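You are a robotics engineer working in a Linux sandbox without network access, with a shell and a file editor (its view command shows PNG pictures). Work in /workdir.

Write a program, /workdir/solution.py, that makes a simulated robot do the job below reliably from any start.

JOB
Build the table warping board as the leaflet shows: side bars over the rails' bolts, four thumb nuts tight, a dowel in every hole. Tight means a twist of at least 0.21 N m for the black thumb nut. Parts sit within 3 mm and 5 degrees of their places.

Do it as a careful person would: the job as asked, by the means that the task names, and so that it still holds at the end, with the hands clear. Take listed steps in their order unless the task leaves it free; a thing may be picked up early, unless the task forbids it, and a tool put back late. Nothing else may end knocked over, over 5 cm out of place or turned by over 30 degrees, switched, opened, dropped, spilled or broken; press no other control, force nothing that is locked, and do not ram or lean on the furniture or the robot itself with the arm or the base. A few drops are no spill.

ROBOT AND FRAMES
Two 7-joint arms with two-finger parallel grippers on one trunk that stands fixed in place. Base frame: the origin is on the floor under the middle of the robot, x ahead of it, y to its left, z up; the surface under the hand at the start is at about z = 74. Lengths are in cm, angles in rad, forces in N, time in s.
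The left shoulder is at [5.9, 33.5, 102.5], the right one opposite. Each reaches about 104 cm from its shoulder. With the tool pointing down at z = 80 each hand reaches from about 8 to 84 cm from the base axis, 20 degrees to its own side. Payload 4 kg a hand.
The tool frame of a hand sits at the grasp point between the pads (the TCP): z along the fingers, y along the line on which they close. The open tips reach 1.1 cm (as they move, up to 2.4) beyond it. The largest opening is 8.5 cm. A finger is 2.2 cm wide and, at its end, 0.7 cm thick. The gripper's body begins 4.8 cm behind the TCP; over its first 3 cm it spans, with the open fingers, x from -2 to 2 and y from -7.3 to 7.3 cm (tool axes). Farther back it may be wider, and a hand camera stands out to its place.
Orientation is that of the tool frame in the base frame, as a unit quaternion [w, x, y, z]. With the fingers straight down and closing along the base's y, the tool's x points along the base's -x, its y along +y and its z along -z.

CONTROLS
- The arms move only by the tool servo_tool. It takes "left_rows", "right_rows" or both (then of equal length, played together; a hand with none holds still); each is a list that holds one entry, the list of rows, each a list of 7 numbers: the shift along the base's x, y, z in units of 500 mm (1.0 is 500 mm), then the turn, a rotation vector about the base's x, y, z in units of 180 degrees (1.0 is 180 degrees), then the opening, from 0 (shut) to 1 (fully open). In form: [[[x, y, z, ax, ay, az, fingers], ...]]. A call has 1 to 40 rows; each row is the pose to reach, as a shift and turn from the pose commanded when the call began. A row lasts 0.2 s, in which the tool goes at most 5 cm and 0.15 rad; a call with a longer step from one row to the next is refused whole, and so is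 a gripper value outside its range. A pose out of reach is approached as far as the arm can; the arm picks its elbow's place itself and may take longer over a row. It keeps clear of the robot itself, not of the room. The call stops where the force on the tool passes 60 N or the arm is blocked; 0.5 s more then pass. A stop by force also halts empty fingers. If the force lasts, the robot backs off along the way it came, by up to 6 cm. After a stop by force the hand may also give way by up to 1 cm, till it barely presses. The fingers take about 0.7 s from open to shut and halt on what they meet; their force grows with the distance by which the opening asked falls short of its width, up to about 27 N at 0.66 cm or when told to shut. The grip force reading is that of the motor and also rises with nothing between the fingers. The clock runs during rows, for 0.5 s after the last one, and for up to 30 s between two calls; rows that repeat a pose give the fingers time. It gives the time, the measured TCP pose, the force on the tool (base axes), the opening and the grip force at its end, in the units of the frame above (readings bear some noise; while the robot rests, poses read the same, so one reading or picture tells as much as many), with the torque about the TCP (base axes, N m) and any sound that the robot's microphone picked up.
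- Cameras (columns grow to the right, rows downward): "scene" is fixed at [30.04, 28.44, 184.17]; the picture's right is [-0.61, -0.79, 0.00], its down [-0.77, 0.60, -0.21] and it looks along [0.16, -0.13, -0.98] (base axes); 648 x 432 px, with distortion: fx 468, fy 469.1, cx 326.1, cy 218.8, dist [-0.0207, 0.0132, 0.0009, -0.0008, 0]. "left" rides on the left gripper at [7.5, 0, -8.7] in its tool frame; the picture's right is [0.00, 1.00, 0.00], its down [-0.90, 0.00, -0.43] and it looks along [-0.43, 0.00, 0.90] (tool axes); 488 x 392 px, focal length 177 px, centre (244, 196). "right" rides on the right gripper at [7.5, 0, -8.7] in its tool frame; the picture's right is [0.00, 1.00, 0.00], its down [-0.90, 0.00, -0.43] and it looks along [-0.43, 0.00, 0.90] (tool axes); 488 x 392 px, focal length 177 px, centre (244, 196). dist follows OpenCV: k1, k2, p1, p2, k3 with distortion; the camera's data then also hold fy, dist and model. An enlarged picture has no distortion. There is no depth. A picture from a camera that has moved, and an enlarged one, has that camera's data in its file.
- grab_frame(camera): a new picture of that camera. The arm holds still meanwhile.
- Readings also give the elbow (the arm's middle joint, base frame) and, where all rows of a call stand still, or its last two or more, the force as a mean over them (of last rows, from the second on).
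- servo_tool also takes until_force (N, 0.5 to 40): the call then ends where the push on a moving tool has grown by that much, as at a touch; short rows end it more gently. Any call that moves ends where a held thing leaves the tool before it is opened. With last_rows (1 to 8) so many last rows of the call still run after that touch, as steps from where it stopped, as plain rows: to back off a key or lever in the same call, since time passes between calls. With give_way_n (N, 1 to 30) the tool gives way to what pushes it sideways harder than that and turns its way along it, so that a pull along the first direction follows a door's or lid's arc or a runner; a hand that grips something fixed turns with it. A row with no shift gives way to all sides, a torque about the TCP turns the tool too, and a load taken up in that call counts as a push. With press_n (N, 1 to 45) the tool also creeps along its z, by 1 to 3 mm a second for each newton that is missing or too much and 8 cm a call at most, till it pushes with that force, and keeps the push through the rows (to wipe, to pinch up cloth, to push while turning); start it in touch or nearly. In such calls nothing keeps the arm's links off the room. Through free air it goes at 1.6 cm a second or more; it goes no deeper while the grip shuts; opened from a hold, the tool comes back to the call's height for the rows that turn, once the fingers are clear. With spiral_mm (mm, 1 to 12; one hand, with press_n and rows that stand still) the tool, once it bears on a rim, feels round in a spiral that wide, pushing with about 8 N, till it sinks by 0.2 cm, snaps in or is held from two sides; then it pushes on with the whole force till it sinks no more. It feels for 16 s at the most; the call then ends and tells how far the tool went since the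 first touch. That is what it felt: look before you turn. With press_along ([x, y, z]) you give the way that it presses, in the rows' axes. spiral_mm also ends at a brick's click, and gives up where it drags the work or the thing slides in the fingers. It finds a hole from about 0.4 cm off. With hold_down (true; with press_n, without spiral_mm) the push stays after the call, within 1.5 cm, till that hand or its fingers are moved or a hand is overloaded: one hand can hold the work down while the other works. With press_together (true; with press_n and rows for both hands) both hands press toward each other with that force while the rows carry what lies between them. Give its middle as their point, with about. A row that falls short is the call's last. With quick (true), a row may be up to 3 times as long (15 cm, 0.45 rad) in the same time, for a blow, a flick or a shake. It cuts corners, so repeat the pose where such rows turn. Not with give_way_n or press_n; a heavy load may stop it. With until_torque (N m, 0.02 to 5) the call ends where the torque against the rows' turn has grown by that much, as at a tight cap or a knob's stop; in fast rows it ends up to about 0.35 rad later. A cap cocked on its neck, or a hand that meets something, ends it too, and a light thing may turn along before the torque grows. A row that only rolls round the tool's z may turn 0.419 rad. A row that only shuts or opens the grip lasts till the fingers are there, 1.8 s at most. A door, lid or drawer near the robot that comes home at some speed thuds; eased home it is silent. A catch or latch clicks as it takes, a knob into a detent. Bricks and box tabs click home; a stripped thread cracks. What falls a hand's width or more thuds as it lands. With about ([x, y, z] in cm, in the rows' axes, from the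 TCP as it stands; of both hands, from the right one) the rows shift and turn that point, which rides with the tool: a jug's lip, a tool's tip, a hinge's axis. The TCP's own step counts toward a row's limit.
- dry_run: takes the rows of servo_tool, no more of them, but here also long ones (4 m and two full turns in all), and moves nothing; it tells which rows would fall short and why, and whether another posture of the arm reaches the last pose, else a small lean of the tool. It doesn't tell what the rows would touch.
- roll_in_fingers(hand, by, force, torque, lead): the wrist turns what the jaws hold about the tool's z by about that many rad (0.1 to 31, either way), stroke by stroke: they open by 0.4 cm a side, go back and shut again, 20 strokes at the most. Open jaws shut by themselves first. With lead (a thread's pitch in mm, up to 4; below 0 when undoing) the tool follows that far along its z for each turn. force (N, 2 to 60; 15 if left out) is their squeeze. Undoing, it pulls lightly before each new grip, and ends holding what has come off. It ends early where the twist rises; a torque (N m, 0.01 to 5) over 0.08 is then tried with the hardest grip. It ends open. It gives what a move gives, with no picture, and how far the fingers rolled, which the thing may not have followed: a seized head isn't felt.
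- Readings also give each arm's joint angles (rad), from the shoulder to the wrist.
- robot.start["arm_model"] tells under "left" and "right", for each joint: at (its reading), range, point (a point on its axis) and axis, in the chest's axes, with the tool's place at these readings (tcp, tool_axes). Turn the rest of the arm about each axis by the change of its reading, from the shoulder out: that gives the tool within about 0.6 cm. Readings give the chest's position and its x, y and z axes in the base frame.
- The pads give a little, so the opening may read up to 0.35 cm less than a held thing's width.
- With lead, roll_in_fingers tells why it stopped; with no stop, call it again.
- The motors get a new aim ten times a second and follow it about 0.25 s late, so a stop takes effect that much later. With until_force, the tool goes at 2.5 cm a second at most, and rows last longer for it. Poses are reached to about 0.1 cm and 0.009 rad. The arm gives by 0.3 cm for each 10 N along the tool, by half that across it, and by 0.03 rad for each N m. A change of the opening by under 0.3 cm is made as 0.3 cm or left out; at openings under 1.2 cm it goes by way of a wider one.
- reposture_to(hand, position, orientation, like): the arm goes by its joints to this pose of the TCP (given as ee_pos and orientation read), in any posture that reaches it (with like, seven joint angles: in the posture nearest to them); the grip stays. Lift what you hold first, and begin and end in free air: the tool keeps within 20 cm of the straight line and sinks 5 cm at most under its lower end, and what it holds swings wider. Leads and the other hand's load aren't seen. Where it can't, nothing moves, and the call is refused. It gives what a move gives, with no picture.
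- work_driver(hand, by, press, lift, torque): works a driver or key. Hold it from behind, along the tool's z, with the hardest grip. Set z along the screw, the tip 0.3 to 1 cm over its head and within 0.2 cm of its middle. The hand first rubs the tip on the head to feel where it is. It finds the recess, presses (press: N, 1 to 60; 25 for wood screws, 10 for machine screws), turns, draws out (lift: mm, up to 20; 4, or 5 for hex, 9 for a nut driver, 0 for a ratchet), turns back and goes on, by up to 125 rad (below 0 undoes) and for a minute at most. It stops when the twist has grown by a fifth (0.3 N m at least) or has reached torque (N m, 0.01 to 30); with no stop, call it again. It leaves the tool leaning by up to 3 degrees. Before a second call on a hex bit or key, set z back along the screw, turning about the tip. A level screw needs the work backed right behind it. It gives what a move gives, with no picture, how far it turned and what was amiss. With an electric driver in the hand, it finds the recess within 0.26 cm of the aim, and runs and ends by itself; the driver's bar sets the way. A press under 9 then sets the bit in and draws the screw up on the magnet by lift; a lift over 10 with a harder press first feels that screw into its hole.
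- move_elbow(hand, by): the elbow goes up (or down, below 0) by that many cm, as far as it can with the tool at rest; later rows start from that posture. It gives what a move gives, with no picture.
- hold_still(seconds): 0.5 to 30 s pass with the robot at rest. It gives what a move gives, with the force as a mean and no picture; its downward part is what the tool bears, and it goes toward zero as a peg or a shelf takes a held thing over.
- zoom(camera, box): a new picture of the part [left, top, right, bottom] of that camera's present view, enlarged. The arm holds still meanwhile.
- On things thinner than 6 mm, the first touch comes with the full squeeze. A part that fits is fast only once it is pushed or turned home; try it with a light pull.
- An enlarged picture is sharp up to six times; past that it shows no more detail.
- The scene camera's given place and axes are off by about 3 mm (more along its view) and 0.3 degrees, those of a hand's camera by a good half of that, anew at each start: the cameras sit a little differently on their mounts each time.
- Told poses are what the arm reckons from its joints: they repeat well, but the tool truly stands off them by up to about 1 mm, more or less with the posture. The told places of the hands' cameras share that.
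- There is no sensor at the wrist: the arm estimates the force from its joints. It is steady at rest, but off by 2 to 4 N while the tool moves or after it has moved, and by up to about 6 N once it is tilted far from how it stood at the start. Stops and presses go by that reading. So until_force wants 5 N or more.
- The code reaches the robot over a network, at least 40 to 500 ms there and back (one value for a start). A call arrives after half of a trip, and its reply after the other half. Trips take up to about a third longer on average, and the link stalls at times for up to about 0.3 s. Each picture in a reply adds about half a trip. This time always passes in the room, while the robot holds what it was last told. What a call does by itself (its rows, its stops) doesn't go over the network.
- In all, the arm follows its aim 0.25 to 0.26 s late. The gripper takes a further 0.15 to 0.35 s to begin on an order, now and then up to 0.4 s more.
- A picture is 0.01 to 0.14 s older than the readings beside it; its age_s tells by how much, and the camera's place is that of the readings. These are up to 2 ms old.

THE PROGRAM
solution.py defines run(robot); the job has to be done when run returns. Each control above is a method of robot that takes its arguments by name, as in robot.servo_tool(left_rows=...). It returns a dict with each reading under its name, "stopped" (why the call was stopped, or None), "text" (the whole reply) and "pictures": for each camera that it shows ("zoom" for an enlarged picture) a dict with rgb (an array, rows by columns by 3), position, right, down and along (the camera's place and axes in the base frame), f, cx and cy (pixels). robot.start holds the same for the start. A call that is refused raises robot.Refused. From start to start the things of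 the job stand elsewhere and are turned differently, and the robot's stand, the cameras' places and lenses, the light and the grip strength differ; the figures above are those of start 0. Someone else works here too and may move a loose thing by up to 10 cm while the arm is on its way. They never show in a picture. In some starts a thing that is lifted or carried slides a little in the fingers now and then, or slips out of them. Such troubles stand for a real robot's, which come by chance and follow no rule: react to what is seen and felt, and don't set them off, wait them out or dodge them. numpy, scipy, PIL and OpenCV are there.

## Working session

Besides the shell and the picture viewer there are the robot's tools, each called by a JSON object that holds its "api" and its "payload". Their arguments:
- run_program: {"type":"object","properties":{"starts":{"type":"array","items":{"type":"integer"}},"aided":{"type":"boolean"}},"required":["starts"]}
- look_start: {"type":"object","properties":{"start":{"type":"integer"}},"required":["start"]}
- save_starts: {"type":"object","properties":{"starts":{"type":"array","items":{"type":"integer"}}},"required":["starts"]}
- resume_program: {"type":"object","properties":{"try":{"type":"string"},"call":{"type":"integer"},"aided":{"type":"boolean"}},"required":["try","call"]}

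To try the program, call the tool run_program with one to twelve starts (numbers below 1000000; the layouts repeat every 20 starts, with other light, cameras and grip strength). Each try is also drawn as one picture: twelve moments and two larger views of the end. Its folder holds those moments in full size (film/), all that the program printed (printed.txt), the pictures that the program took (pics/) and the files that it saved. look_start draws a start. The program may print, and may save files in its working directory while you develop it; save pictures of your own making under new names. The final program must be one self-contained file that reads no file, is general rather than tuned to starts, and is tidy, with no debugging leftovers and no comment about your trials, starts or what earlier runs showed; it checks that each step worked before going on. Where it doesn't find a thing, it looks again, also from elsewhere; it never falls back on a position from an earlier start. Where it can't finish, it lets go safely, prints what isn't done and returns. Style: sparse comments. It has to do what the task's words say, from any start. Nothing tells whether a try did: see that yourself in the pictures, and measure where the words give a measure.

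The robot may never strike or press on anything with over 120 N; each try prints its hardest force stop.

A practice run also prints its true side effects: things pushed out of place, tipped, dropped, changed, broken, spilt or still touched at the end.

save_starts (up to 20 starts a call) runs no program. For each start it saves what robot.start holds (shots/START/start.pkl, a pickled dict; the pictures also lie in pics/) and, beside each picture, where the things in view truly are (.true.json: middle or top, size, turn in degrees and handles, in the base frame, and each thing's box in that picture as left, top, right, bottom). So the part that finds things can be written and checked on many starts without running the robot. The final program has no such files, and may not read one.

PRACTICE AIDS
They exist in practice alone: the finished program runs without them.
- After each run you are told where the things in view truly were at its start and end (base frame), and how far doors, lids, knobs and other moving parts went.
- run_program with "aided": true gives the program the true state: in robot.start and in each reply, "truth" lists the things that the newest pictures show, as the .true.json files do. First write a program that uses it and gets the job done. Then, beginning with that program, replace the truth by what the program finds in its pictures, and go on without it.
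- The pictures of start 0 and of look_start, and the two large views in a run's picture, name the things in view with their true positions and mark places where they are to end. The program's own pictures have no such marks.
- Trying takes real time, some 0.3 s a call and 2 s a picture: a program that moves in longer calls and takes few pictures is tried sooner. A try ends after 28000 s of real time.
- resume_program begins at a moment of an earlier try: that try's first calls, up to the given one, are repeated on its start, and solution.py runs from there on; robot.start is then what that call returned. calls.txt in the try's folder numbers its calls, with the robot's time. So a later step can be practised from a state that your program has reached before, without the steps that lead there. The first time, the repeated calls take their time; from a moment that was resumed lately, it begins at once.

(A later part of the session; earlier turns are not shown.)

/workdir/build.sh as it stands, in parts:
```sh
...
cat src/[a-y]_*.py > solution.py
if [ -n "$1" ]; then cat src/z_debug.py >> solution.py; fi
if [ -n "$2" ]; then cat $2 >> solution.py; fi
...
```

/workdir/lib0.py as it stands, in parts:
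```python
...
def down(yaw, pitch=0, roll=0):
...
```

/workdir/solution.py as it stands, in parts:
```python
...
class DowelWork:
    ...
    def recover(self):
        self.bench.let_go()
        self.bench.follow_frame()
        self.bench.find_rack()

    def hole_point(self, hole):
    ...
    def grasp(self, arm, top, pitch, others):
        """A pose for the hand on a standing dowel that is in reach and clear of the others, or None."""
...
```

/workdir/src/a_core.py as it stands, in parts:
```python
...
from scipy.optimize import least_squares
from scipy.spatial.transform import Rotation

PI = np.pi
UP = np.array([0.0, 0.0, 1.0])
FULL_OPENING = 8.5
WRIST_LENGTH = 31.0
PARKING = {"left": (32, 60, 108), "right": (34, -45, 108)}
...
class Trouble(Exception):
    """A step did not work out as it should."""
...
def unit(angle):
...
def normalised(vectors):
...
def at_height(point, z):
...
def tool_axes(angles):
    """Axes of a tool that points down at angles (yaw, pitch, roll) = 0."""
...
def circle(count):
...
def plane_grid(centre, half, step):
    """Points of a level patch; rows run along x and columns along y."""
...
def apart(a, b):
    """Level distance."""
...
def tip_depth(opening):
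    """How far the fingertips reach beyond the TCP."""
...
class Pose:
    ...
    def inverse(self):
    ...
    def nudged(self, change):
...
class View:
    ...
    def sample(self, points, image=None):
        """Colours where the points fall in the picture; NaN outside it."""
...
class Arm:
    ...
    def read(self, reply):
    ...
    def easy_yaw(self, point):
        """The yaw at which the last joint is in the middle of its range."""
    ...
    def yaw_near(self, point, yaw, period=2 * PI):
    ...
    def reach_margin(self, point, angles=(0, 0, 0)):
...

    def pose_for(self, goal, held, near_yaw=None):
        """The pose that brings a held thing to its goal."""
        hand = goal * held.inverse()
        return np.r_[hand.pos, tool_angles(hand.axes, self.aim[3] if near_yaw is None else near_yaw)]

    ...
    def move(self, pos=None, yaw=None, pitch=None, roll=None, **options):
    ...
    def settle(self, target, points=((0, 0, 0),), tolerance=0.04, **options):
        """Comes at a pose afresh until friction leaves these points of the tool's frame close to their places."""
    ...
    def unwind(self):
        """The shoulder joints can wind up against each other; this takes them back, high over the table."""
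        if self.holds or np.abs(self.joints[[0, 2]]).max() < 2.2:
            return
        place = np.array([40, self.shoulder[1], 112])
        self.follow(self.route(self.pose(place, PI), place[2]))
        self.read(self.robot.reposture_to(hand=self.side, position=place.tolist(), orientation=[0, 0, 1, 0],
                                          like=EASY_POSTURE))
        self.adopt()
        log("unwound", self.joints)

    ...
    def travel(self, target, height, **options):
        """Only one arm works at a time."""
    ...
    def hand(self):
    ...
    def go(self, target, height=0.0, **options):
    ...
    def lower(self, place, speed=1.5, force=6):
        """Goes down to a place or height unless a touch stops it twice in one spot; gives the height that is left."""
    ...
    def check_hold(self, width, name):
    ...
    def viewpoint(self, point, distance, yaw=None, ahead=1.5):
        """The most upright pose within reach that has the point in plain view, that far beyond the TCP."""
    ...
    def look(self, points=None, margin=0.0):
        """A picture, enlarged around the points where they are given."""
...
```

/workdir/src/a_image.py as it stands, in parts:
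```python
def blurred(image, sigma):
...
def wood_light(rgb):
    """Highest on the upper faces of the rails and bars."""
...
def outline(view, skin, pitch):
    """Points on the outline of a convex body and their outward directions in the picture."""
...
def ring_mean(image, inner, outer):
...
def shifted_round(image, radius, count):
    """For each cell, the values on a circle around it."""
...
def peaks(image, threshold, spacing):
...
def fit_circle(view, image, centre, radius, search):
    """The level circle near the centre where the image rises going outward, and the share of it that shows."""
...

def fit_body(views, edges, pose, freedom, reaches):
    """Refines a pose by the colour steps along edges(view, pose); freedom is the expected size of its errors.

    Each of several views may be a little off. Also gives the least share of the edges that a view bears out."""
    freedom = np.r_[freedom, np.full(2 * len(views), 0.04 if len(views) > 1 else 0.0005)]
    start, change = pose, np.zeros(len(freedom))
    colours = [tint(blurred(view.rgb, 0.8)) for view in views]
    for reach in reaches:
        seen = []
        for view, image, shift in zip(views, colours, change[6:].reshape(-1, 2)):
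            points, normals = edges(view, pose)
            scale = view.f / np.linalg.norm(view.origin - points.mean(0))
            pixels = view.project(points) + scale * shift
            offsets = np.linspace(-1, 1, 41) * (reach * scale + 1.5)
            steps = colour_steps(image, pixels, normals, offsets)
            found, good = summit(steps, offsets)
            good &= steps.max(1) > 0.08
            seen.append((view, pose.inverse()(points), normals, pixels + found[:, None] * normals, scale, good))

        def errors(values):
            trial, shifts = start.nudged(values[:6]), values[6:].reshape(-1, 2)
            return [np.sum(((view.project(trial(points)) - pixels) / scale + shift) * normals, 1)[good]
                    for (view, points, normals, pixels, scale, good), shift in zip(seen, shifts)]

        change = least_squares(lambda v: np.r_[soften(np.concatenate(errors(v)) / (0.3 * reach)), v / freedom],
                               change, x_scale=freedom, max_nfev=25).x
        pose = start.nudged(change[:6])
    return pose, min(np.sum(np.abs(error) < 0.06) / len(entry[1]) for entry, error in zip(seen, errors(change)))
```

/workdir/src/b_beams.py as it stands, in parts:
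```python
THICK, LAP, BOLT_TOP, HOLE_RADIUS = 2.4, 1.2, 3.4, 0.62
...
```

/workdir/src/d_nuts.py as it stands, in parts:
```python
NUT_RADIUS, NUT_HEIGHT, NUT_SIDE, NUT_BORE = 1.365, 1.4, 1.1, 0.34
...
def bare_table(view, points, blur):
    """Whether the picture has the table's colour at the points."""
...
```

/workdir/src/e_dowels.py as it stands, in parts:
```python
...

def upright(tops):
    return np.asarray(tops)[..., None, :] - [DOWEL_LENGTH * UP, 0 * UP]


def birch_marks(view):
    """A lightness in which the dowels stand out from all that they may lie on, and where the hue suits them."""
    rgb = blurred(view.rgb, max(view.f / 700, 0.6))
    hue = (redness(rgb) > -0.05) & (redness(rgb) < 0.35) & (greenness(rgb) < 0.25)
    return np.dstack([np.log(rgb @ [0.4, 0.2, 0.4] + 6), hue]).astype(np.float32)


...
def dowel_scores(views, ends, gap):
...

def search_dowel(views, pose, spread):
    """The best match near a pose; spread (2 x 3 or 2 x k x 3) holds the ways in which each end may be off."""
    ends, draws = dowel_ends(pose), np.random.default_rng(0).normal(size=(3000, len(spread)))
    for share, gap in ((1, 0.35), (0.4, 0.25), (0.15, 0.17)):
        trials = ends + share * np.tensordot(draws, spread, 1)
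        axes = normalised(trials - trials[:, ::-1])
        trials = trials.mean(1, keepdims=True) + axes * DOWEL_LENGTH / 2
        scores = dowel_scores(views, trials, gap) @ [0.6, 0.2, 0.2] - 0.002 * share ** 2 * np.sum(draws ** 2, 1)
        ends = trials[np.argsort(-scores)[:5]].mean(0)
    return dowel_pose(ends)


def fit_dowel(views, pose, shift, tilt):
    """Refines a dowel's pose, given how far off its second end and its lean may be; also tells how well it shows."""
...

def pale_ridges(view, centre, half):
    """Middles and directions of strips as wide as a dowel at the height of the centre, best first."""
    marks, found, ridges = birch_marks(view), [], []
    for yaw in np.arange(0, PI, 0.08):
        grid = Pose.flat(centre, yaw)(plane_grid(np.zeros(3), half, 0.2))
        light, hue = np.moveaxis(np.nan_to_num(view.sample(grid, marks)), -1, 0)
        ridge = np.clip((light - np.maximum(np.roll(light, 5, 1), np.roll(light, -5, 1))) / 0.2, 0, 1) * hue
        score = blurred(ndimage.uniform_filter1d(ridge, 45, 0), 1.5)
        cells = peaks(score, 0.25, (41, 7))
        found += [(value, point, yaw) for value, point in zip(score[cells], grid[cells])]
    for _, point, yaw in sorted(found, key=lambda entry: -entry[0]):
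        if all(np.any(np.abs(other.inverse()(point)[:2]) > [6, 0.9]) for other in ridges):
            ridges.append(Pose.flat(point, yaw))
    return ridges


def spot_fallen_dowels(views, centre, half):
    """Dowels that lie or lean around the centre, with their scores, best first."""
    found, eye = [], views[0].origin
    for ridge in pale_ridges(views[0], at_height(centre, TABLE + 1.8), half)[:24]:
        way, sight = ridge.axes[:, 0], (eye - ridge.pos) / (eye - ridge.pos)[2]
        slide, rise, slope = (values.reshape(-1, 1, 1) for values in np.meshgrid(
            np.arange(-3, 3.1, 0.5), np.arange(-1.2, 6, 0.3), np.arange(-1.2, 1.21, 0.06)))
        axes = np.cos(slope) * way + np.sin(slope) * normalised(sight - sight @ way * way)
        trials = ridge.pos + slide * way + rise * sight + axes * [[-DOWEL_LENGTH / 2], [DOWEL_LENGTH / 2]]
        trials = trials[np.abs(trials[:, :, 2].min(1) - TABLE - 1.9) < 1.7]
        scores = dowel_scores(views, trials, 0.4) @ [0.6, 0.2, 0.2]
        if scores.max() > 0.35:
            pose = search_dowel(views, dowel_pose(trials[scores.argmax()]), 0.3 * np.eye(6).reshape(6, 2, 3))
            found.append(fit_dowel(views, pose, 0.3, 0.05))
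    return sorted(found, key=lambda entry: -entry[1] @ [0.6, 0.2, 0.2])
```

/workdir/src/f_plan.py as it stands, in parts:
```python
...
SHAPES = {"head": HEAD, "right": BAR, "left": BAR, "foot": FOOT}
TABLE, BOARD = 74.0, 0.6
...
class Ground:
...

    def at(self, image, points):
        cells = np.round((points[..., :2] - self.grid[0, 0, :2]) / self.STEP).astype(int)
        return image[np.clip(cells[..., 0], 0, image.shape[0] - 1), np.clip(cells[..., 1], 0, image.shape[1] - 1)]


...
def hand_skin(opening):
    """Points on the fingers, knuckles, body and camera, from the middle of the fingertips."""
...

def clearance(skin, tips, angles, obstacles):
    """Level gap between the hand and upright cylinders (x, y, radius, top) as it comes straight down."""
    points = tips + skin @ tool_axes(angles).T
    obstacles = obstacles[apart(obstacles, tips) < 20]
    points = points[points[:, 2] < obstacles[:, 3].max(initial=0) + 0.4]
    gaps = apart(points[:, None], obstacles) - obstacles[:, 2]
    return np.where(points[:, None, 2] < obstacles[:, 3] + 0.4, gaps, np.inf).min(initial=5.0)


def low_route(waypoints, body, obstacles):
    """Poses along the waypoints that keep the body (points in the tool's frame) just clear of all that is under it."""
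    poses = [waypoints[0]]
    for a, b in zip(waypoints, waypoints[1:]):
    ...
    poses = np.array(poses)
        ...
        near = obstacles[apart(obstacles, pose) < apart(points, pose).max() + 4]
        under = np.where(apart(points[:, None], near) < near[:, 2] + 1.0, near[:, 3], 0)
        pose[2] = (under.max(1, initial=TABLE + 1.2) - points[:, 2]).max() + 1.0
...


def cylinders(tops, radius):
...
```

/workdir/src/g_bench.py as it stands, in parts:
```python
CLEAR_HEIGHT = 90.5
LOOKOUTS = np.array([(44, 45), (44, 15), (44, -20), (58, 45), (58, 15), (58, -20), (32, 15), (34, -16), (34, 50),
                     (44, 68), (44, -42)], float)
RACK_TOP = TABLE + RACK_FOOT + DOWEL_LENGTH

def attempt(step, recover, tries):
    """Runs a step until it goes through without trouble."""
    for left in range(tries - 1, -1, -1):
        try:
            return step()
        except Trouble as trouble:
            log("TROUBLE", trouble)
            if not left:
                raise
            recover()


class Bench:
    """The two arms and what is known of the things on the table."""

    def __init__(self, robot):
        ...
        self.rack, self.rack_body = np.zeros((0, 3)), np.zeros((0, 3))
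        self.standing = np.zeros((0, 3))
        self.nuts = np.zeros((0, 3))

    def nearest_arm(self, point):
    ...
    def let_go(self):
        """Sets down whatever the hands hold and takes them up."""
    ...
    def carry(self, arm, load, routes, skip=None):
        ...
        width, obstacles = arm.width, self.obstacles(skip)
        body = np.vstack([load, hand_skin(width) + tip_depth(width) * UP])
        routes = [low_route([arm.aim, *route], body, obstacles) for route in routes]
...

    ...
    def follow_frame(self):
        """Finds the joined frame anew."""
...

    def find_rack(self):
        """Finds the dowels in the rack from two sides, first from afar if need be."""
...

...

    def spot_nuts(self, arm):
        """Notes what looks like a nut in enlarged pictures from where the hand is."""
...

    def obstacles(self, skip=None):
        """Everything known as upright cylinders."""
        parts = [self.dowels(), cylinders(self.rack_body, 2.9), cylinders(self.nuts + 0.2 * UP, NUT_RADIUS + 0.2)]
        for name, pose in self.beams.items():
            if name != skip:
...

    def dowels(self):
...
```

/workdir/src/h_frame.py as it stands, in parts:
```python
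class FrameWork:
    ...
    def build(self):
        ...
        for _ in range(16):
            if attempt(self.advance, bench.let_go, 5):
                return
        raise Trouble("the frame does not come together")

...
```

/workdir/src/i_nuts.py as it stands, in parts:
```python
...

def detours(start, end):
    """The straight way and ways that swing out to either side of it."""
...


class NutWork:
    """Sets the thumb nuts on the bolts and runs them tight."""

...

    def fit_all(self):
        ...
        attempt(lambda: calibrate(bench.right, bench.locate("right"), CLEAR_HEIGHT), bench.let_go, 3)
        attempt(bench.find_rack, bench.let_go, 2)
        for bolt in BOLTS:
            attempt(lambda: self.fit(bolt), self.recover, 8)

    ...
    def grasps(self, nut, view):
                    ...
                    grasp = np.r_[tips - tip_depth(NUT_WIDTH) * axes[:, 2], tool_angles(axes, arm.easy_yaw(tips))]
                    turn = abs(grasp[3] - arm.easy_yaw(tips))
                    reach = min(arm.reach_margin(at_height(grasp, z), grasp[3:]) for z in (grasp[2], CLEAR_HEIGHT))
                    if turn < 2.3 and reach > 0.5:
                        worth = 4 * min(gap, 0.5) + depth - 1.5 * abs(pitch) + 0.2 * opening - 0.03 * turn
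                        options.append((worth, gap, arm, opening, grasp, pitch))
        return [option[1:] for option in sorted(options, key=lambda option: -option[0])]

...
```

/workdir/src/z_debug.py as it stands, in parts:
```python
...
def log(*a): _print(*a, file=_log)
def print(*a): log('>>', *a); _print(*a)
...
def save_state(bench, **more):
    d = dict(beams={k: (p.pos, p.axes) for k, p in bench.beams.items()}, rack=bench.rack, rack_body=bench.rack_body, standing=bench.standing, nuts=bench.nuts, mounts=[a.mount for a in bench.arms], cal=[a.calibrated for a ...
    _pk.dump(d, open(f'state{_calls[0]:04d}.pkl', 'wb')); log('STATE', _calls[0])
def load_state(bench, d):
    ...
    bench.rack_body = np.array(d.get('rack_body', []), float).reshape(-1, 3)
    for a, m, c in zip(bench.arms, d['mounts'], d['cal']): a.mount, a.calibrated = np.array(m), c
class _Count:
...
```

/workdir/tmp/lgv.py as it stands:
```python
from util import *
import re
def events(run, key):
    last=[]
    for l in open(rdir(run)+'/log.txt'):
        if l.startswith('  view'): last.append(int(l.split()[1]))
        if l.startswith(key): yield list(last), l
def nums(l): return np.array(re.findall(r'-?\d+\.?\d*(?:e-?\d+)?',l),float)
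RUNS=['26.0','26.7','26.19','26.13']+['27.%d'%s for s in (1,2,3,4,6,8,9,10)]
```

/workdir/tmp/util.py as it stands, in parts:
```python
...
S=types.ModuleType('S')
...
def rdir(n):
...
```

View /workdir/tmp/m.png

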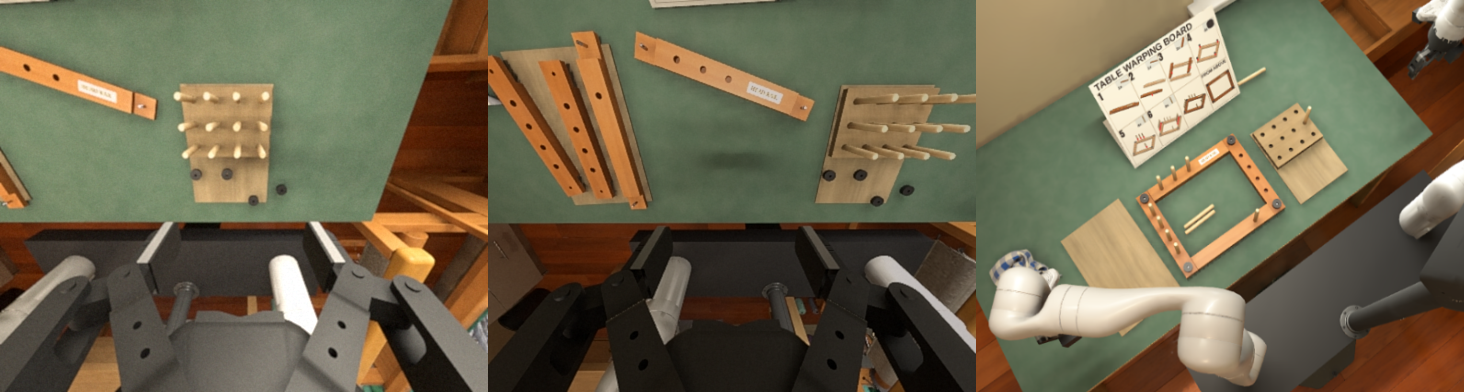

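```bash
cd /workdir && python3 - <<'E'
p='src/a_image.py'; s=open(p).read()
s=s.replace("def fit_body(views, edges, pose, freedom, reaches):","def fit_body(views, edges, start, freedom, reaches, change=(0,) * 6):")
s=s.replace("""    freedom = np.r_[freedom, np.full(2 * len(views), 0.04 if len(views) > 1 else 0.0005)]
    start, change = pose, np.zeros(len(freedom))
""","""    freedom = np.r_[freedom, np.full(2 * len(views), 0.04 if len(views) > 1 else 0.0005)]
    pose, change = start.nudged(change), np.r_[change, np.zeros(2 * len(views))]
""")
open(p,'w').write(s)

p='src/e_dowels.py'; s=open(p).read()
a=s.index('def birch_marks'); b=s.index('def search_dowel'); c=s.index('def pale_ridges'); d=s.index('def spot_fallen_dowels')
head='''

# A dowel is given by its two ends; the second is the one that is gripped, GRASP_DEPTH in from it.
DOWEL_LENGTH, DOWEL_RADIUS, GRASP_DEPTH, HOLE_DEPTH, RACK_FOOT = 11.0, 0.6, 1.5, 1.8, 0.8
DOWEL_ENDS = np.outer([GRASP_DEPTH - DOWEL_LENGTH, GRASP_DEPTH], UP)
DOWEL_SKIN = np.vstack([radius * circle(36) + DOWEL_ENDS[0] + height * UP
                        for radius, height in ((0.46, 0), (0.6, 0.3), (0.6, 10.7), (0.46, 11))])


def upright(tops):
    return np.asarray(tops)[..., None, :] - [DOWEL_LENGTH * UP, 0 * UP]


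'''
mid='''def fit_dowel(views, ends, shift, tilt, across=(0.6, 0.8, 0)):
    """Finds a dowel near these ends, given how far off its grasp point and its lean may be (y lies across).

    Also tells how clearly its sides and ends show."""
    axis = normalised(ends[1] - ends[0])
    side = normalised(np.cross(across, axis))
    start = Pose(ends[1] - GRASP_DEPTH * axis, np.c_[side, np.cross(axis, side), axis])
    freedom = np.r_[np.broadcast_to(shift, 3), np.broadcast_to(tilt, 2), 0.001]
    change, draws = np.zeros(6), freedom * np.random.default_rng(0).normal(size=(3000, 6))
    for share, gap in ((1.3, 0.35), (0.5, 0.25), (0.2, 0.17)):
        trials = change + share * draws
        axes = Rotation.from_rotvec(trials[:, 3:]).apply(UP)
        scores = dowel_scores(views, start(trials[:, None, :3] + DOWEL_ENDS[:, 2:] * axes[:, None]), gap)
        worth = scores @ DOWEL_WEIGHTS - 0.005 * np.sum((trials / freedom) ** 2, 1)
        change = trials[worth.argmax()]
    pose, _ = fit_body(views, lambda view, at: outline(view, at(DOWEL_SKIN), 0.4), start, freedom, (0.2, 0.12, 0.07),
                       change)
    return pose(DOWEL_ENDS), np.maximum(dowel_scores(views, pose(DOWEL_ENDS)[None], 0.25)[0], 0)


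def spot_standing_dowels(views, centre, half):
    """Tops at the height of the centre on which all the views agree, best first."""
    step = 0.2
    grid, scores = plane_grid(centre, half, step), []
    for view in views:
        light, hue = np.moveaxis(np.nan_to_num(view.sample(grid, birch_marks(view))), -1, 0)
        rise = ring_mean(light, 0, 0.4 / step) - np.sort(shifted_round(light, 0.95 / step, 16), 0)[8:11].mean(0)
        body = dowel_scores([view], upright(grid.reshape(-1, 3)), 0.3) @ [0.4, 0.3, 0.3]
        scores.append((np.clip(rise / 0.2, -0.3, 1) * ring_mean(hue, 0, 0.4 / step) + body.reshape(hue.shape)) / 2)
    score = blurred((np.mean(scores, 0) + np.min(scores, 0)) / 2, 0.7)
    cells = peaks(score, 0.33, 19)
    log("tops", score[cells])
    return grid[cells]


'''
tail='''def spot_fallen_dowels(views, centre, half):
    """The ends of what looks like dowels that lie or lean around the centre, best first."""
    found, eye = [], views[0].origin
    slide, rise, slope = (values.reshape(-1, 1, 1) for values in np.meshgrid(
        np.arange(-3, 3.1, 0.5), np.arange(-1.2, 6, 0.3), np.arange(-1.2, 1.21, 0.06)))
    for ridge in pale_ridges(views[0], at_height(centre, TABLE + 1.8), half)[:30]:
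        way, sight = ridge.axes[:, 0], (eye - ridge.pos) / (eye - ridge.pos)[2]
        axes = np.cos(slope) * way + np.sin(slope) * normalised(sight - sight @ way * way)
        trials = ridge.pos + slide * way + rise * sight + axes * [[-DOWEL_LENGTH / 2], [DOWEL_LENGTH / 2]]
        trials = trials[np.abs(trials[:, :, 2].min(1) - TABLE - 1.9) < 1.7]
        scores = dowel_scores(views, trials, 0.4) @ DOWEL_WEIGHTS
        if scores.max() > 0.4:
            ends, shown = fit_dowel(views, trials[scores.argmax()], 0.3, 0.04)
            found.append((shown[0] * shown.prod(), ends))
    log("fallen?", sorted([round(score, 2) for score, _ in found])[::-1][:4])
    return [ends for score, ends in sorted(found, key=lambda entry: -entry[0]) if score > 0.12]
'''
head=head.replace('\n\n\ndef upright','\nDOWEL_WEIGHTS = np.array([0.6, 0.2, 0.2])\n\n\ndef upright')
open(p,'w').write(head+s[a:b]+mid+s[c:d]+tail)

p='src/a_core.py'; s=open(p).read()
s=s.replace("orientation=[0, 0, 1, 0]","orientation=[0, 1, 0, 0]")
s=s.replace('''    def pose_for(self, goal''','''    def can_work(self, pose, height):
        """Whether the arm can come down to a pose from that height, clear of the trunk and of its partner."""
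        wrist = pose[:3] - WRIST_LENGTH * tool_axes(pose[3:])[:, 2]
        return (min(self.reach_margin(at_height(pose, z), pose[3:]) for z in (pose[2], height)) > 0.5
                and abs(pose[3] - self.easy_yaw(pose)) < 2.3
                and wrist[0] > 15 and apart(wrist, PARKING[self.partner.side]) > 15)

    def pose_for(self, goal''')
open(p,'w').write(s)

p='src/f_plan.py'; s=open(p).read()
s=s.replace('''    def at(self, image, points):''','''    def backdrop(self, head, x):
        """What stands beyond x, as cylinders that rise steeply from its edge."""
        points, depth = self.grid[::8, ::8], -self.room(head)[::8, ::8]
        near = (points[..., 0] > x) & (depth > 0) & (depth < 14)
        return cylinders(points[near] + (1 + 2 * depth[near, None]) * UP, 1.2)

    def at(self, image, points):''')
s=s.replace('''def clearance(skin, tips, angles, obstacles):
    """Level gap between the hand and upright cylinders (x, y, radius, top) as it comes straight down."""
    points = tips + skin @ tool_axes(angles).T
    obstacles = obstacles[apart(obstacles, tips) < 20]
    points = points[points[:, 2] < obstacles[:, 3].max(initial=0) + 0.4]
    gaps = apart(points[:, None], obstacles) - obstacles[:, 2]
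    return np.where(points[:, None, 2] < obstacles[:, 3] + 0.4, gaps, np.inf).min(initial=5.0)
''','''def room_at(points, obstacles, headroom):
    """For each point, the level gap to the upright cylinders (x, y, radius, top) that come up to its height."""
    obstacles = obstacles[obstacles[:, 3] + headroom > points[:, 2].min()]
    gaps = cdist(points[:, :2], obstacles[:, :2]) - obstacles[:, 2]
    return np.where(points[:, 2:] < obstacles[:, 3] + headroom, gaps, np.inf).min(1, initial=5.0)


def clearance(skin, tips, angles, obstacles, headroom=0.4):
    """Level gap between the hand and the obstacles as it comes straight down."""
    return room_at(tips + skin @ tool_axes(angles).T, obstacles[apart(obstacles, tips) < 22], headroom).min()


def detours(start, end):
    """The straight way and ways that swing out to either side of it, but not toward the table's edge."""
    way = end - start
    aside = np.r_[unit(np.arctan2(way[1], way[0]) + PI / 2), 0, 0, 0]
    turns = [start + share * way + swing * aside for share in (0.0, 0.25, 0.5) for swing in (-20, -12, -6, 6, 12, 20)]
    return [[end]] + [[turn, end] for turn in turns if turn[0] > min(start[0], end[0], 36)]
''')
s=s.replace("under = np.where(apart(points[:, None], near) < near[:, 2] + 1.0, near[:, 3], 0)","under = np.where(cdist(points[:, :2], near[:, :2]) < near[:, 2] + 1.0, near[:, 3], 0)")
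open(p,'w').write(s)
p='src/a_core.py'; s=open(p).read()
s=s.replace("from scipy.spatial.transform","from scipy.spatial.distance import cdist\nfrom scipy.spatial.transform")
open(p,'w').write(s)

p='src/i_nuts.py'; s=open(p).read()
a=s.index('def detours'); b=s.index('class NutWork'); s=s[:a]+s[b:]
s=s.replace("""                    turn = abs(grasp[3] - arm.easy_yaw(tips))
                    reach = min(arm.reach_margin(at_height(grasp, z), grasp[3:]) for z in (grasp[2], CLEAR_HEIGHT))
                    if turn < 2.3 and reach > 0.5:
                        worth = 4 * min(gap, 0.5) + depth - 1.5 * abs(pitch) + 0.2 * opening - 0.03 * turn
""","""                    if arm.can_work(grasp, CLEAR_HEIGHT):
                        worth = 4 * min(gap, 0.5) + depth - 1.5 * abs(pitch) + 0.2 * opening - arm.effort(grasp)
""")
s=s.replace("""        attempt(bench.find_rack, bench.let_go, 2)
        for bolt""","""        bench.find_rack()
        for bolt""")
open(p,'w').write(s)
p='src/a_core.py'; s=open(p).read()
s=s.replace('''    def pose_for(self, goal''','''    def effort(self, pose):
        """Small where the wrist is at ease and the hand on its own side."""
        return 0.03 * abs(pose[3] - self.easy_yaw(pose)) + 0.005 * abs(pose[1] - self.shoulder[1])

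    def pose_for(self, goal''')
open(p,'w').write(s)

p='src/g_bench.py'; s=open(p).read()
a=s.index('def attempt'); b=s.index('class Bench')
s=s[:a]+'''def attempt(step, recover, tries):
    """Runs a step until it goes through without trouble."""
    for count in range(tries):
        try:
            if count:
                recover()
            return step()
        except Trouble as trouble:
            log("TROUBLE", trouble)
            if count == tries - 1:
                raise


'''+s[b:]
s=s.replace("""        self.standing = np.zeros((0, 3))
        self.nuts = np.zeros((0, 3))
""","""        self.standing, self.nuts, self.backdrop = np.zeros((0, 3)), np.zeros((0, 3)), np.zeros((0, 4))
""")
a=s.index('    def find_rack'); b=s.index('    def spot_nuts')
s=s[:a]+'''    def around(self, point, distance, half):
        """Pictures of a place from three sides."""
        arm, views = self.nearest_arm(point + distance * UP), []
        pose = arm.viewpoint(point, distance)
        for shift in ((0, 0, 0), (-8, 7, 0), (-8, -7, 0)):
            arm.travel(pose + np.r_[tool_axes((pose[3], 0, 0)) @ shift, 0, 0, 0], CLEAR_HEIGHT, opening=FULL_OPENING)
            views.append(arm.look(point, half))
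        return views

    def scan_rack(self, centre):
        """Notes the dowels that stand around a place, apart from those in the frame."""
        for _ in range(2):
            centre = at_height(centre, RACK_TOP)
            tops = spot_standing_dowels(self.around(centre, 19, 14), centre, 16)
            if self.beams.get("foot") and len(self.standing):
                tops = tops[np.any(np.abs(self.beams["head"].inverse()(tops) - [0, -12, 0])[:, :2] > [18, 14], 1)]
            self.rack = tops[apart(tops, np.median(tops, 0)) < 15] if len(tops) else tops
            log("rack", len(self.rack), self.rack[:, :2].round(1).tolist())
            if not len(self.rack) or apart(self.rack.mean(0), centre) < 7:
                break
            centre = self.rack.mean(0)
        for a, b in itertools.combinations_with_replacement(self.rack, 2):
            if apart(a, b) < 7 and apart(self.rack_body, (a + b) / 2).min(initial=9) > 1:
                self.rack_body = np.vstack([self.rack_body, at_height((a + b) / 2, TABLE + 2.6)])

    def find_rack(self):
        """Looks for the rack where it was last seen, then all around."""
        last = self.rack_body.mean(0) if len(self.rack_body) else LOOKOUTS[2]
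        for place in (last, *LOOKOUTS[np.argsort(apart(LOOKOUTS, last))]):
            self.scan_rack(place)
            if len(self.rack):
                return
        raise Trouble("no dowel is to be seen")

'''+s[b:]
s=s.replace("""        parts = [self.dowels(), cylinders(self.rack_body, 2.9), cylinders(self.nuts + 0.2 * UP, NUT_RADIUS + 0.2)]
""","""        parts = [self.dowels(), self.backdrop, cylinders(self.rack_body, 2.7),
                 cylinders(self.nuts + 0.2 * UP, NUT_RADIUS + 0.2)]
""")
open(p,'w').write(s)
p='src/h_frame.py'; s=open(p).read()
s=s.replace("        attempt(bench.find_rack, bench.let_go, 2)\n","        bench.find_rack()\n")
s=s.replace("""            if attempt(self.advance, bench.let_go, 5):
                return
""","""            if attempt(self.advance, bench.let_go, 6):
                bench.backdrop = ground.backdrop(head, self.site.pos[0] + 4)
                return
""")
open(p,'w').write(s)
p='src/z_debug.py'; s=open(p).read()
s=s.replace("standing=bench.standing, nuts","backdrop=bench.backdrop, standing=bench.standing, nuts")
s=s.replace("    for a, m, c in zip","    bench.backdrop = np.array(d.get('backdrop', []), float).reshape(-1, 4)\n    for a, m, c in zip")
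open(p,'w').write(s)
E
cat > src/j_dowels.py <<'E'


DOWEL_GAP, STEEPEST_HAND = 2.8, 0.97
HOLES = [(name, k) for name in ("head", "foot", "left", "right") for k in range(len(SHAPES[name].holes))]


def holding_upright(held, foot, yaw):
    """The tool pose that stands a dowel, given by its ends in the tool's frame, on a point."""
    axis = normalised(held[1] - held[0])
    angles = yaw, np.arcsin(axis[0]), np.arctan2(axis[1], -axis[2])
    return np.r_[foot - tool_axes(angles) @ held[0], angles]


def tips_of(pose):
    return pose[:3] + tip_depth(2 * DOWEL_RADIUS) * tool_axes(pose[3:])[:, 2]


class DowelWork:
    """Takes the dowels from the rack to the holes, and picks up those that fall."""

    def __init__(self, bench):
        self.bench, self.beams = bench, bench.beams
        self.filled, self.missed, self.fallen = [], np.zeros((0, 3)), None
        self.skins = {opening: hand_skin(opening) for opening in (DOWEL_GAP, 1.9, 0)}
        self.refused = []

    def fill_all(self):
        self.bench.follow_frame()
        for hole in HOLES:
            attempt(lambda: self.fill(hole), lambda: self.recover(hole), 10)

    def recover(self, hole):
        """Takes stock of the frame and the rack, and looks for a dowel that is in neither."""
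        bench = self.bench
        place = min(bench.arms, key=lambda arm: arm.pos[2]).pos
        bench.let_go()
        bench.follow_frame()
        point = self.hole_point(hole)
        self.note_if_filled(hole, point, bench.around(point + 4 * UP, 20, 8))
        bench.scan_rack(bench.rack_body.mean(0))
        bench.rack = bench.rack[np.sum(cdist(bench.rack, self.missed) < 0.7, 1) < 2]
        self.fallen = self.find_fallen(place) if len(bench.rack) + len(self.filled) < len(HOLES) else None
        if self.fallen is None and not len(bench.rack) and len(self.filled) < len(HOLES):
            bench.find_rack()

    def hole_point(self, hole):
        return self.beams[hole[0]](SHAPES[hole[0]].holes[hole[1]])

    def note_if_filled(self, hole, point, views):
        top = point + (DOWEL_LENGTH - HOLE_DEPTH) * UP
        ends, shown = fit_dowel(views, upright(top), 0.15, 0.02)
        log("stands", ends[1] - top, ends[0] - upright(top)[0], shown)
        if shown[0] > 0.35 and shown[2] > 0.35 and np.linalg.norm(ends[1] - top) < 0.8 and hole not in self.filled:
            self.filled.append(hole)
            self.bench.standing = np.vstack([self.bench.standing, top])
        return hole in self.filled

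    def fill(self, hole):
        if hole not in self.filled:
            point = self.hole_point(hole)
            arm, held, yaw = self.take_from_rack(point) if self.fallen is None else self.take_fallen(point)
            self.fallen = None
            point = self.insert(arm, held, point, yaw)
            if not self.note_if_filled(hole, point, [arm.look([point, point + 9 * UP], 2.0)]):
                raise Trouble("the dowel does not stand in its hole")

    def standing_pose(self, arm, held, foot):
        """A pose in which a hand holds a dowel upright on a point, clear of all else; None if there is none."""
        obstacles = self.bench.obstacles()
        obstacles = obstacles[apart(obstacles, foot) > 1.5]
        for turn in sorted(np.linspace(-2.2, 2.2, 23), key=abs):
            pose = holding_upright(held, foot, arm.easy_yaw(foot) + turn)
            if (abs(pose[4]) < STEEPEST_HAND and arm.can_work(pose, pose[2] + 6)
                    and clearance(self.skins[DOWEL_GAP], tips_of(pose), pose[3:], obstacles) > 0.4 + abs(pose[4])):
                return pose
        return None

    def take_from_rack(self, point):
        """Draws the nearest dowel that an upright hand can bring to a hole; gives the arm, its hold and a yaw."""
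        bench = self.bench
        for pitch, arm in itertools.product((0, 0.15, -0.15, 0.3, -0.3, 0.45, 0.6), bench.arms[::-1]):
            held = DOWEL_ENDS @ tool_axes((0, pitch, 0)) + 0.9 * UP
            end = self.standing_pose(arm, held, point - HOLE_DEPTH * UP)
            for top in bench.rack[np.argsort(apart(bench.rack, point))] if end is not None else ():
                start = self.standing_pose(arm, held, upright(top)[0])
                if start is not None:
                    log("DOWEL", arm.side, top, np.degrees(start[3:5]), np.degrees(end[3]))
                    return arm, self.draw(arm, top, start), end[3]
        raise Trouble("no dowel can be brought to a hole")

    def draw(self, arm, top, grasp):
        bench = self.bench
        arm.go(grasp + [0, 0, 5.5, 0, 0, 0], CLEAR_HEIGHT, opening=DOWEL_GAP)
        ends, shown = fit_dowel([arm.look(upright(top), 2.5)], upright(top), (0.3, 0.3, 0.03), 0.05)
        log("in rack", ends[1] - top, ends[0] - upright(top)[0], shown)
        if shown[0] < 0.35 or shown[2] < 0.35:
            self.missed = np.vstack([self.missed, top])
            raise Trouble("the dowel has moved")
        grasp[:2] += (ends[1] + (ends[0] - ends[1]) * GRASP_DEPTH / DOWEL_LENGTH - top)[:2]
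        arm.go(grasp + [0, 0, 3.6, 0, 0, 0], speed=8)
        if arm.lower(grasp[2], speed=2.5, force=8) > 0.4:
            raise Trouble("something is in the way at a dowel")
        held = self.grip(arm, ends)
        bench.rack = bench.rack[apart(bench.rack, top) > 1.5]
        arm.rise(HOLE_DEPTH + 1.0, speed=5)
        return self.see(arm, held)[0]

    def grip(self, arm, ends):
        arm.grip(0)
        arm.check_hold(2 * DOWEL_RADIUS, "dowel")
        return arm.hand.inverse()(ends) * [1, 0, 1]

    def see(self, arm, held, *points):
        """Where the dowel now sits in the fingers, and the picture that shows it."""
        arm.check_hold(2 * DOWEL_RADIUS, "dowel")
        view = arm.look([*arm.hand(held), *points], 2.5)
        ends, shown = fit_dowel([view], arm.hand(held), (0.12, 0.05, 0.7), (0.005, 0.06), arm.axes[:, 1])
        log("in hand", *(arm.hand.inverse()(ends) - held), shown)
        if shown[0] < 0.3:
            raise Trouble("the dowel cannot be made out in the fingers")
        return arm.hand.inverse()(ends), view

    def carry(self, arm, held, end):
        self.bench.carry(arm, np.linspace(*held, 8) + [[[0.5, 0, 0]], [[-0.5, 0, 0]]], detours(arm.aim, end))

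    def insert(self, arm, held, point, yaw):
        """Carries the dowel to a hole and pushes it home; gives the place of the hole."""
        def above(gap, back=0.0):
            return holding_upright(held, point + gap * UP + back * unit(yaw), yaw)

        self.carry(arm, held, above(1.5, 1.0))
        for count in range(4):
            arm.go(above(1.5, 1.0), speed=8)
            held, view = self.see(arm, held, point)
            dark = np.log(np.maximum(wood_light(blurred(view.rgb, 1.0)), 0) + 6)
            seen, share = fit_circle(view, dark, point, HOLE_RADIUS, 1.5)
            log("hole", seen - point, share)
            if share < 0.4:
                raise Trouble("the hole is not where it was")
            point = seen
            arm.settle(above(0.4), [held[0]], 0.05, speed=8)
            home = above(-HOLE_DEPTH)[2]
            log("dowel down", arm.lower(home - 0.8, speed=2.0) - 0.8)
            if arm.pos[2] > home + 1.2 and count:
                arm.move(press_n=8, spiral_mm=4, press_along=[0, 0, -1], rest=2)
                log("spiral", arm.pos[2] - home)
            if arm.pos[2] < home + 1.2:
                log("pushed", arm.lower(home - 0.8, speed=1.5, force=12) - 0.8)
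                arm.grip(DOWEL_GAP)
                arm.rise(5.5)
                return point
            arm.rise(1.5, speed=4)
        raise Trouble("the dowel does not go into its hole")

    def find_fallen(self, near):
        """The ends of a dowel that lies or leans somewhere, or None."""
        for place in (near, *(LOOKOUTS[np.argsort(apart(LOOKOUTS, near))] + [6, 0])):
            centre = at_height(place, TABLE + 1)
            for guess in spot_fallen_dowels(self.bench.around(centre, 29, 19), centre, 19)[:2]:
                ends = self.examine(guess, 0.4)[0]
                if ends is not None:
                    return ends
        return None

    def examine(self, guess, shift):
        """The ends of a fallen dowel from close by (None if it is not there), and all that is around it."""
        views = self.bench.around(guess.mean(0), 16.5, 9)
        ends, shown = fit_dowel(views, guess, shift, 0.05)
        log("fallen", *ends, shown)
        grid = plane_grid(at_height(ends.mean(0), TABLE + BOARD), 8.5, 0.4)
        raised = ~np.any([bare_table(view, grid, 1.5) for view in views], 0)
        raised &= apart(grid[:, :, None], np.linspace(*ends, 30)).min(-1) > DOWEL_RADIUS + 0.3
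        around = np.vstack([self.bench.obstacles(), cylinders(grid[raised], 0.2)])
        return ends if shown.prod() > 0.35 and abs(ends[1, 2] - ends[0, 2]) < 10.5 else None, around

    def grasps(self, ends, around):
        """Ways to take a dowel that lies or leans, best first: arm, opening, pose and its ends in the hand."""
        options = []
        for far, near in (ends, ends[::-1]):
            axis = normalised(near - far)
            yaw = np.arctan2(axis[1], axis[0])
            under = np.cross(unit(yaw + PI / 2), axis)
            for pitch, offset, depth, opening in itertools.product(
                    (0.9, 0.78, 0.65, 0.5, 0.3, 0), (1.3, 2.3, 4.5, 7), (0.9, 0.48), (DOWEL_GAP, 1.9)):
                axes = tool_axes((yaw, pitch, 0))
                tips = near - offset * axis + depth * under + 1.1 * axes[:, 0]
                if tips[2] - 1.1 * axes[2, 0] < TABLE - 0.1 or -offset * axis @ axes[:, 2] > 4.5:
                    continue
                gap = clearance(self.skins[opening], tips, (yaw, pitch, 0), around, -0.1)
                for arm in self.bench.arms if gap > 0.1 else ():
                    pose = np.r_[tips - tip_depth(2 * DOWEL_RADIUS) * axes[:, 2], arm.yaw_near(tips, yaw), pitch, 0]
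                    if arm.can_work(pose, CLEAR_HEIGHT):
                        worth = (4 * min(gap, 0.5) + depth + 0.5 * opening - 0.1 * offset - abs(pitch - 0.75)
                                 - 5 * arm.effort(pose) - 2 * sum(np.abs(pose - bad).max() < 0.6 for bad in self.refused))
                        options.append((worth, arm, opening, pose, (np.array([far, near]) - pose[:3]) @ axes))
        return [option[1:] for option in sorted(options, key=lambda option: -option[0])]

    def to_hole(self, options, point):
        """The first of these grasps with which the dowel can be set into a hole, and the yaw for that; or None."""
        for option in options:
            end = self.standing_pose(option[0], option[3], point - HOLE_DEPTH * UP)
            if end is not None:
                return option, end[3]
        return None

    def to_middle(self, options, point):
        """A grasp and a pose that lay the dowel inside the frame so that it can go on to a hole; or None."""
        obstacles, head = self.bench.obstacles(), self.beams["head"]
        for along, turn in itertools.product((0, -5, 5), (0, 0.5, -0.5, 1.0, -1.0, PI / 2)):
            ends = head([along, -12, DOWEL_RADIUS] + np.outer([-0.5, 0.5], DOWEL_LENGTH * unit(turn)))
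            if self.to_hole(self.grasps(ends, obstacles), point):
                for option, (far, near) in itertools.product(options, (ends, ends[::-1])):
                    arm, opening, _, held = option
                    axis = held[1] - held[0]
                    angles = arm.yaw_near(near, np.arctan2(*(near - far)[1::-1])), np.arctan2(-axis[2], -axis[0]), 0
                    pose = np.r_[far - tool_axes(angles) @ held[0], angles]
                    if (abs(angles[1]) < STEEPEST_HAND and arm.can_work(pose, CLEAR_HEIGHT)
                            and clearance(self.skins[opening], tips_of(pose), angles, obstacles) > 0.5):
                        return option, pose
        return None

    def take_fallen(self, point):
        """Grips the fallen dowel so that it can be stood in a hole; it is first moved where that takes room."""
        for _ in range(8):
            ends, around = self.examine(self.fallen, 0.8)
            if ends is None:
                raise Trouble("the fallen dowel has moved")
            options = self.grasps(ends, around)
            if found := self.to_hole(options, point):
                log("to hole", found[0][0].side, *found[0][1:3], np.degrees(found[1]))
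                return found[0][0], self.pick_up(*found[0]), found[1]
            if found := options and self.to_middle(options, point):
                (arm, *_), pose = found
                log("to middle", arm.side, *found[0][1:3], pose)
                held = self.pick_up(*found[0])
                self.carry(arm, held, pose)
                arm.lower(pose[2] - 0.3)
                self.fallen = arm.hand(held)
                arm.grip(DOWEL_GAP)
                arm.rise(3)
            else:
                self.fallen = self.drag(ends, around)
        raise Trouble("the fallen dowel cannot be got at")

    def pick_up(self, arm, opening, pose, held):
        self.refused.append(pose)
        ends = Pose(pose[:3], tool_axes(pose[3:]))(held)
        arm.go(pose + [0, 0, 2.5, 0, 0, 0], CLEAR_HEIGHT, opening=opening, speed=12)
        found, shown = fit_dowel([arm.look(ends, 2.0)], ends, (0.1, 0.3, 0.1), (0.03, 0.005), arm.axes[:, 1])
        log("lies", *(found - ends), shown)
        if shown[0] < 0.35:
            raise Trouble("the fallen dowel has moved")
        pose = pose + np.r_[(found - ends)[1] @ arm.axes[:, 1] * arm.axes[:, 1], 0, 0, 0]
        arm.go(pose + [0, 0, 1.5, 0, 0, 0], speed=5)
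        left = arm.lower(pose[2] - 0.1, speed=1.2)
        log("at fallen", left)
        if left > 0.55:
            raise Trouble("something is in the way at the fallen dowel")
        held = self.grip(arm, ends)
        arm.rise(1.5, speed=4)
        return self.see(arm, held)[0]

    def drag(self, ends, around):
        """Rolls or slides a dowel toward more room with the shut fingertips on top of it; gives its new ends."""
        axis = normalised((ends[1] - ends[0]) * [1, 1, 0])
        side, spine, options = np.cross(UP, axis), np.linspace(*ends, 12), []
        moves = [(sign * side, lead, 2 * (1.0 - lead), 0.5) for sign in (-1, 1) for lead in (0, 0.35, 0.7)]
        moves += [(sign * axis, 0, stroke, 1.0) for sign in (-1, 1) for stroke in (4, 8, 12)]
        for (way, lead, stroke, share), spot, flip, arm in itertools.product(moves, (6, 3, 8), (-1, 1), self.bench.arms):
            tips = spine[spot] + lead * way + DOWEL_RADIUS * UP
            angles = arm.yaw_near(tips, np.arctan2(*(flip * side)[1::-1])), 0, 0
            pose = np.r_[tips + tip_depth(0) * UP, angles]
            room = room_at(spine + share * stroke * way, around, 0.3)
            if room.min() > 0.35 and arm.can_work(pose, CLEAR_HEIGHT) and all(
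                    clearance(self.skins[0], tips + k * stroke * way, angles, around) > 0.05 for k in (0, 0.5, 1)):
                worth = min(np.sort(room)[-3], 2.6) - 0.02 * stroke - 0.01 * abs(spot - 6) - 0.3 * arm.effort(pose)
                options.append((worth, arm, pose, stroke * way, share))
        if not options:
            raise Trouble("the fallen dowel cannot be got at")
        _, arm, pose, stroke, share = max(options, key=lambda option: option[0])
        log("drag", arm.side, pose, stroke)
        arm.go(pose + [0, 0, 1.2, 0, 0, 0], CLEAR_HEIGHT, opening=0, speed=12)
        arm.lower(pose[2] - 0.5, speed=1.0)
        arm.move(arm.aim[:3] + stroke, speed=2, until_force=20)
        arm.rise(3, speed=4)
        return ends + share * stroke
E
sed -i 's/    body = np.vstack(\[load, hand_skin/    body = np.vstack([np.reshape(load, (-1, 3)), hand_skin/' src/g_bench.py
cat > tmp/o5.py <<'E'
from lgv import *
# in-rack, in-hand and stands fits on logged views
import collections
R=collections.defaultdict(list)
for run in RUNS[3:]:
    L=open(rdir(run)+'/log.txt').read().split('\n'); last=None; top=None
    for i,l in enumerate(L):
        if l.startswith('  view'): last=int(l.split()[1])
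        if l.startswith('DOWEL'): top=nums(l[l.index('['):])[:3]; first=True
        if l.startswith('in rack'):
            ends,sh=S.fit_dowel([view(run,last)],S.upright(top),(0.3,0.3,0.03),0.05)
            R['rack'].append((run,last,*sh.round(2),S.apart(ends[1],top).round(2),S.apart(ends[0],top).round(2)))
for k,v in R.items():
    print(k,len(v)); 
    for e in sorted(v,key=lambda e:min(e[2],e[4]))[:22]: print(*e,end=' | ')
    print(); print([e for e in v if e[5]>0.5 or e[6]>0.7][:10])
E
cd tmp && time python3 o5.py | sed 's/np.float[0-9]*//g'
```

```text
rack 99
27.6 105 0.0 0.0 0.83 0.9 0.53 | 27.6 109 0.0 0.0 0.92 0.89 0.4 | 27.6 113 0.0 0.0 0.0 0.23 0.21 | 27.6 117 0.0 0.0 0.86 0.91 0.77 | 27.6 121 0.0 0.0 0.9 0.87 0.55 | 27.6 125 0.0 0.0 0.85 0.91 0.74 | 27.6 129 0.0 0.0 0.85 0.91 0.75 | 27.6 133 0.0 0.0 0.74 0.85 0.47 | 27.6 137 0.0 0.0 0.84 0.91 0.65 | 27.6 141 0.0 0.0 0.0 1.32 1.0 | 27.1 99 0.39 0.0 1.0 0.02 0.16 | 27.1 108 0.57 0.0 1.0 0.25 0.27 | 27.3 140 0.58 0.69 0.83 0.25 0.53 | 27.1 126 0.59 0.0 1.0 0.04 0.15 | 27.1 105 0.61 0.0 1.0 0.1 0.27 | 27.3 143 1.0 0.33 0.63 0.21 0.75 | 27.1 137 0.8 0.0 0.68 0.59 0.13 | 27.1 130 0.91 0.0 0.73 0.21 0.36 | 27.1 118 0.75 0.0 1.0 0.19 0.38 | 27.1 122 0.77 0.53 1.0 0.12 1.36 | 26.13 147 1.0 1.0 0.78 0.14 1.93 | 26.13 151 1.0 1.0 0.78 0.06 1.99 | 
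[('26.13', 139, (1.0), (1.0), (0.81), (0.23), (1.88)), ('26.13', 143, (1.0), (1.0), (0.81), (0.1), (1.94)), ('26.13', 147, (1.0), (1.0), (0.78), (0.14), (1.93)), ('26.13', 151, (1.0), (1.0), (0.78), (0.06), (1.99)), ('26.13', 155, (1.0), (1.0), (0.82), (0.11), (1.98)), ('27.1', 122, (0.77), (0.53), (1.0), (0.12), (1.36)), ('27.1', 137, (0.8), (0.0), (0.68), (0.59), (0.13)), ('27.2', 137, (0.95), (0.75), (1.0), (0.22), (1.73)), ('27.3', 143, (1.0), (0.33), (0.63), (0.21), (0.75)), ('27.4', 114, (1.0), (1.0), (1.0), (0.38), (0.77))]
real	0m7.000s
user	0m6.963s
sys	0m0.144s
```

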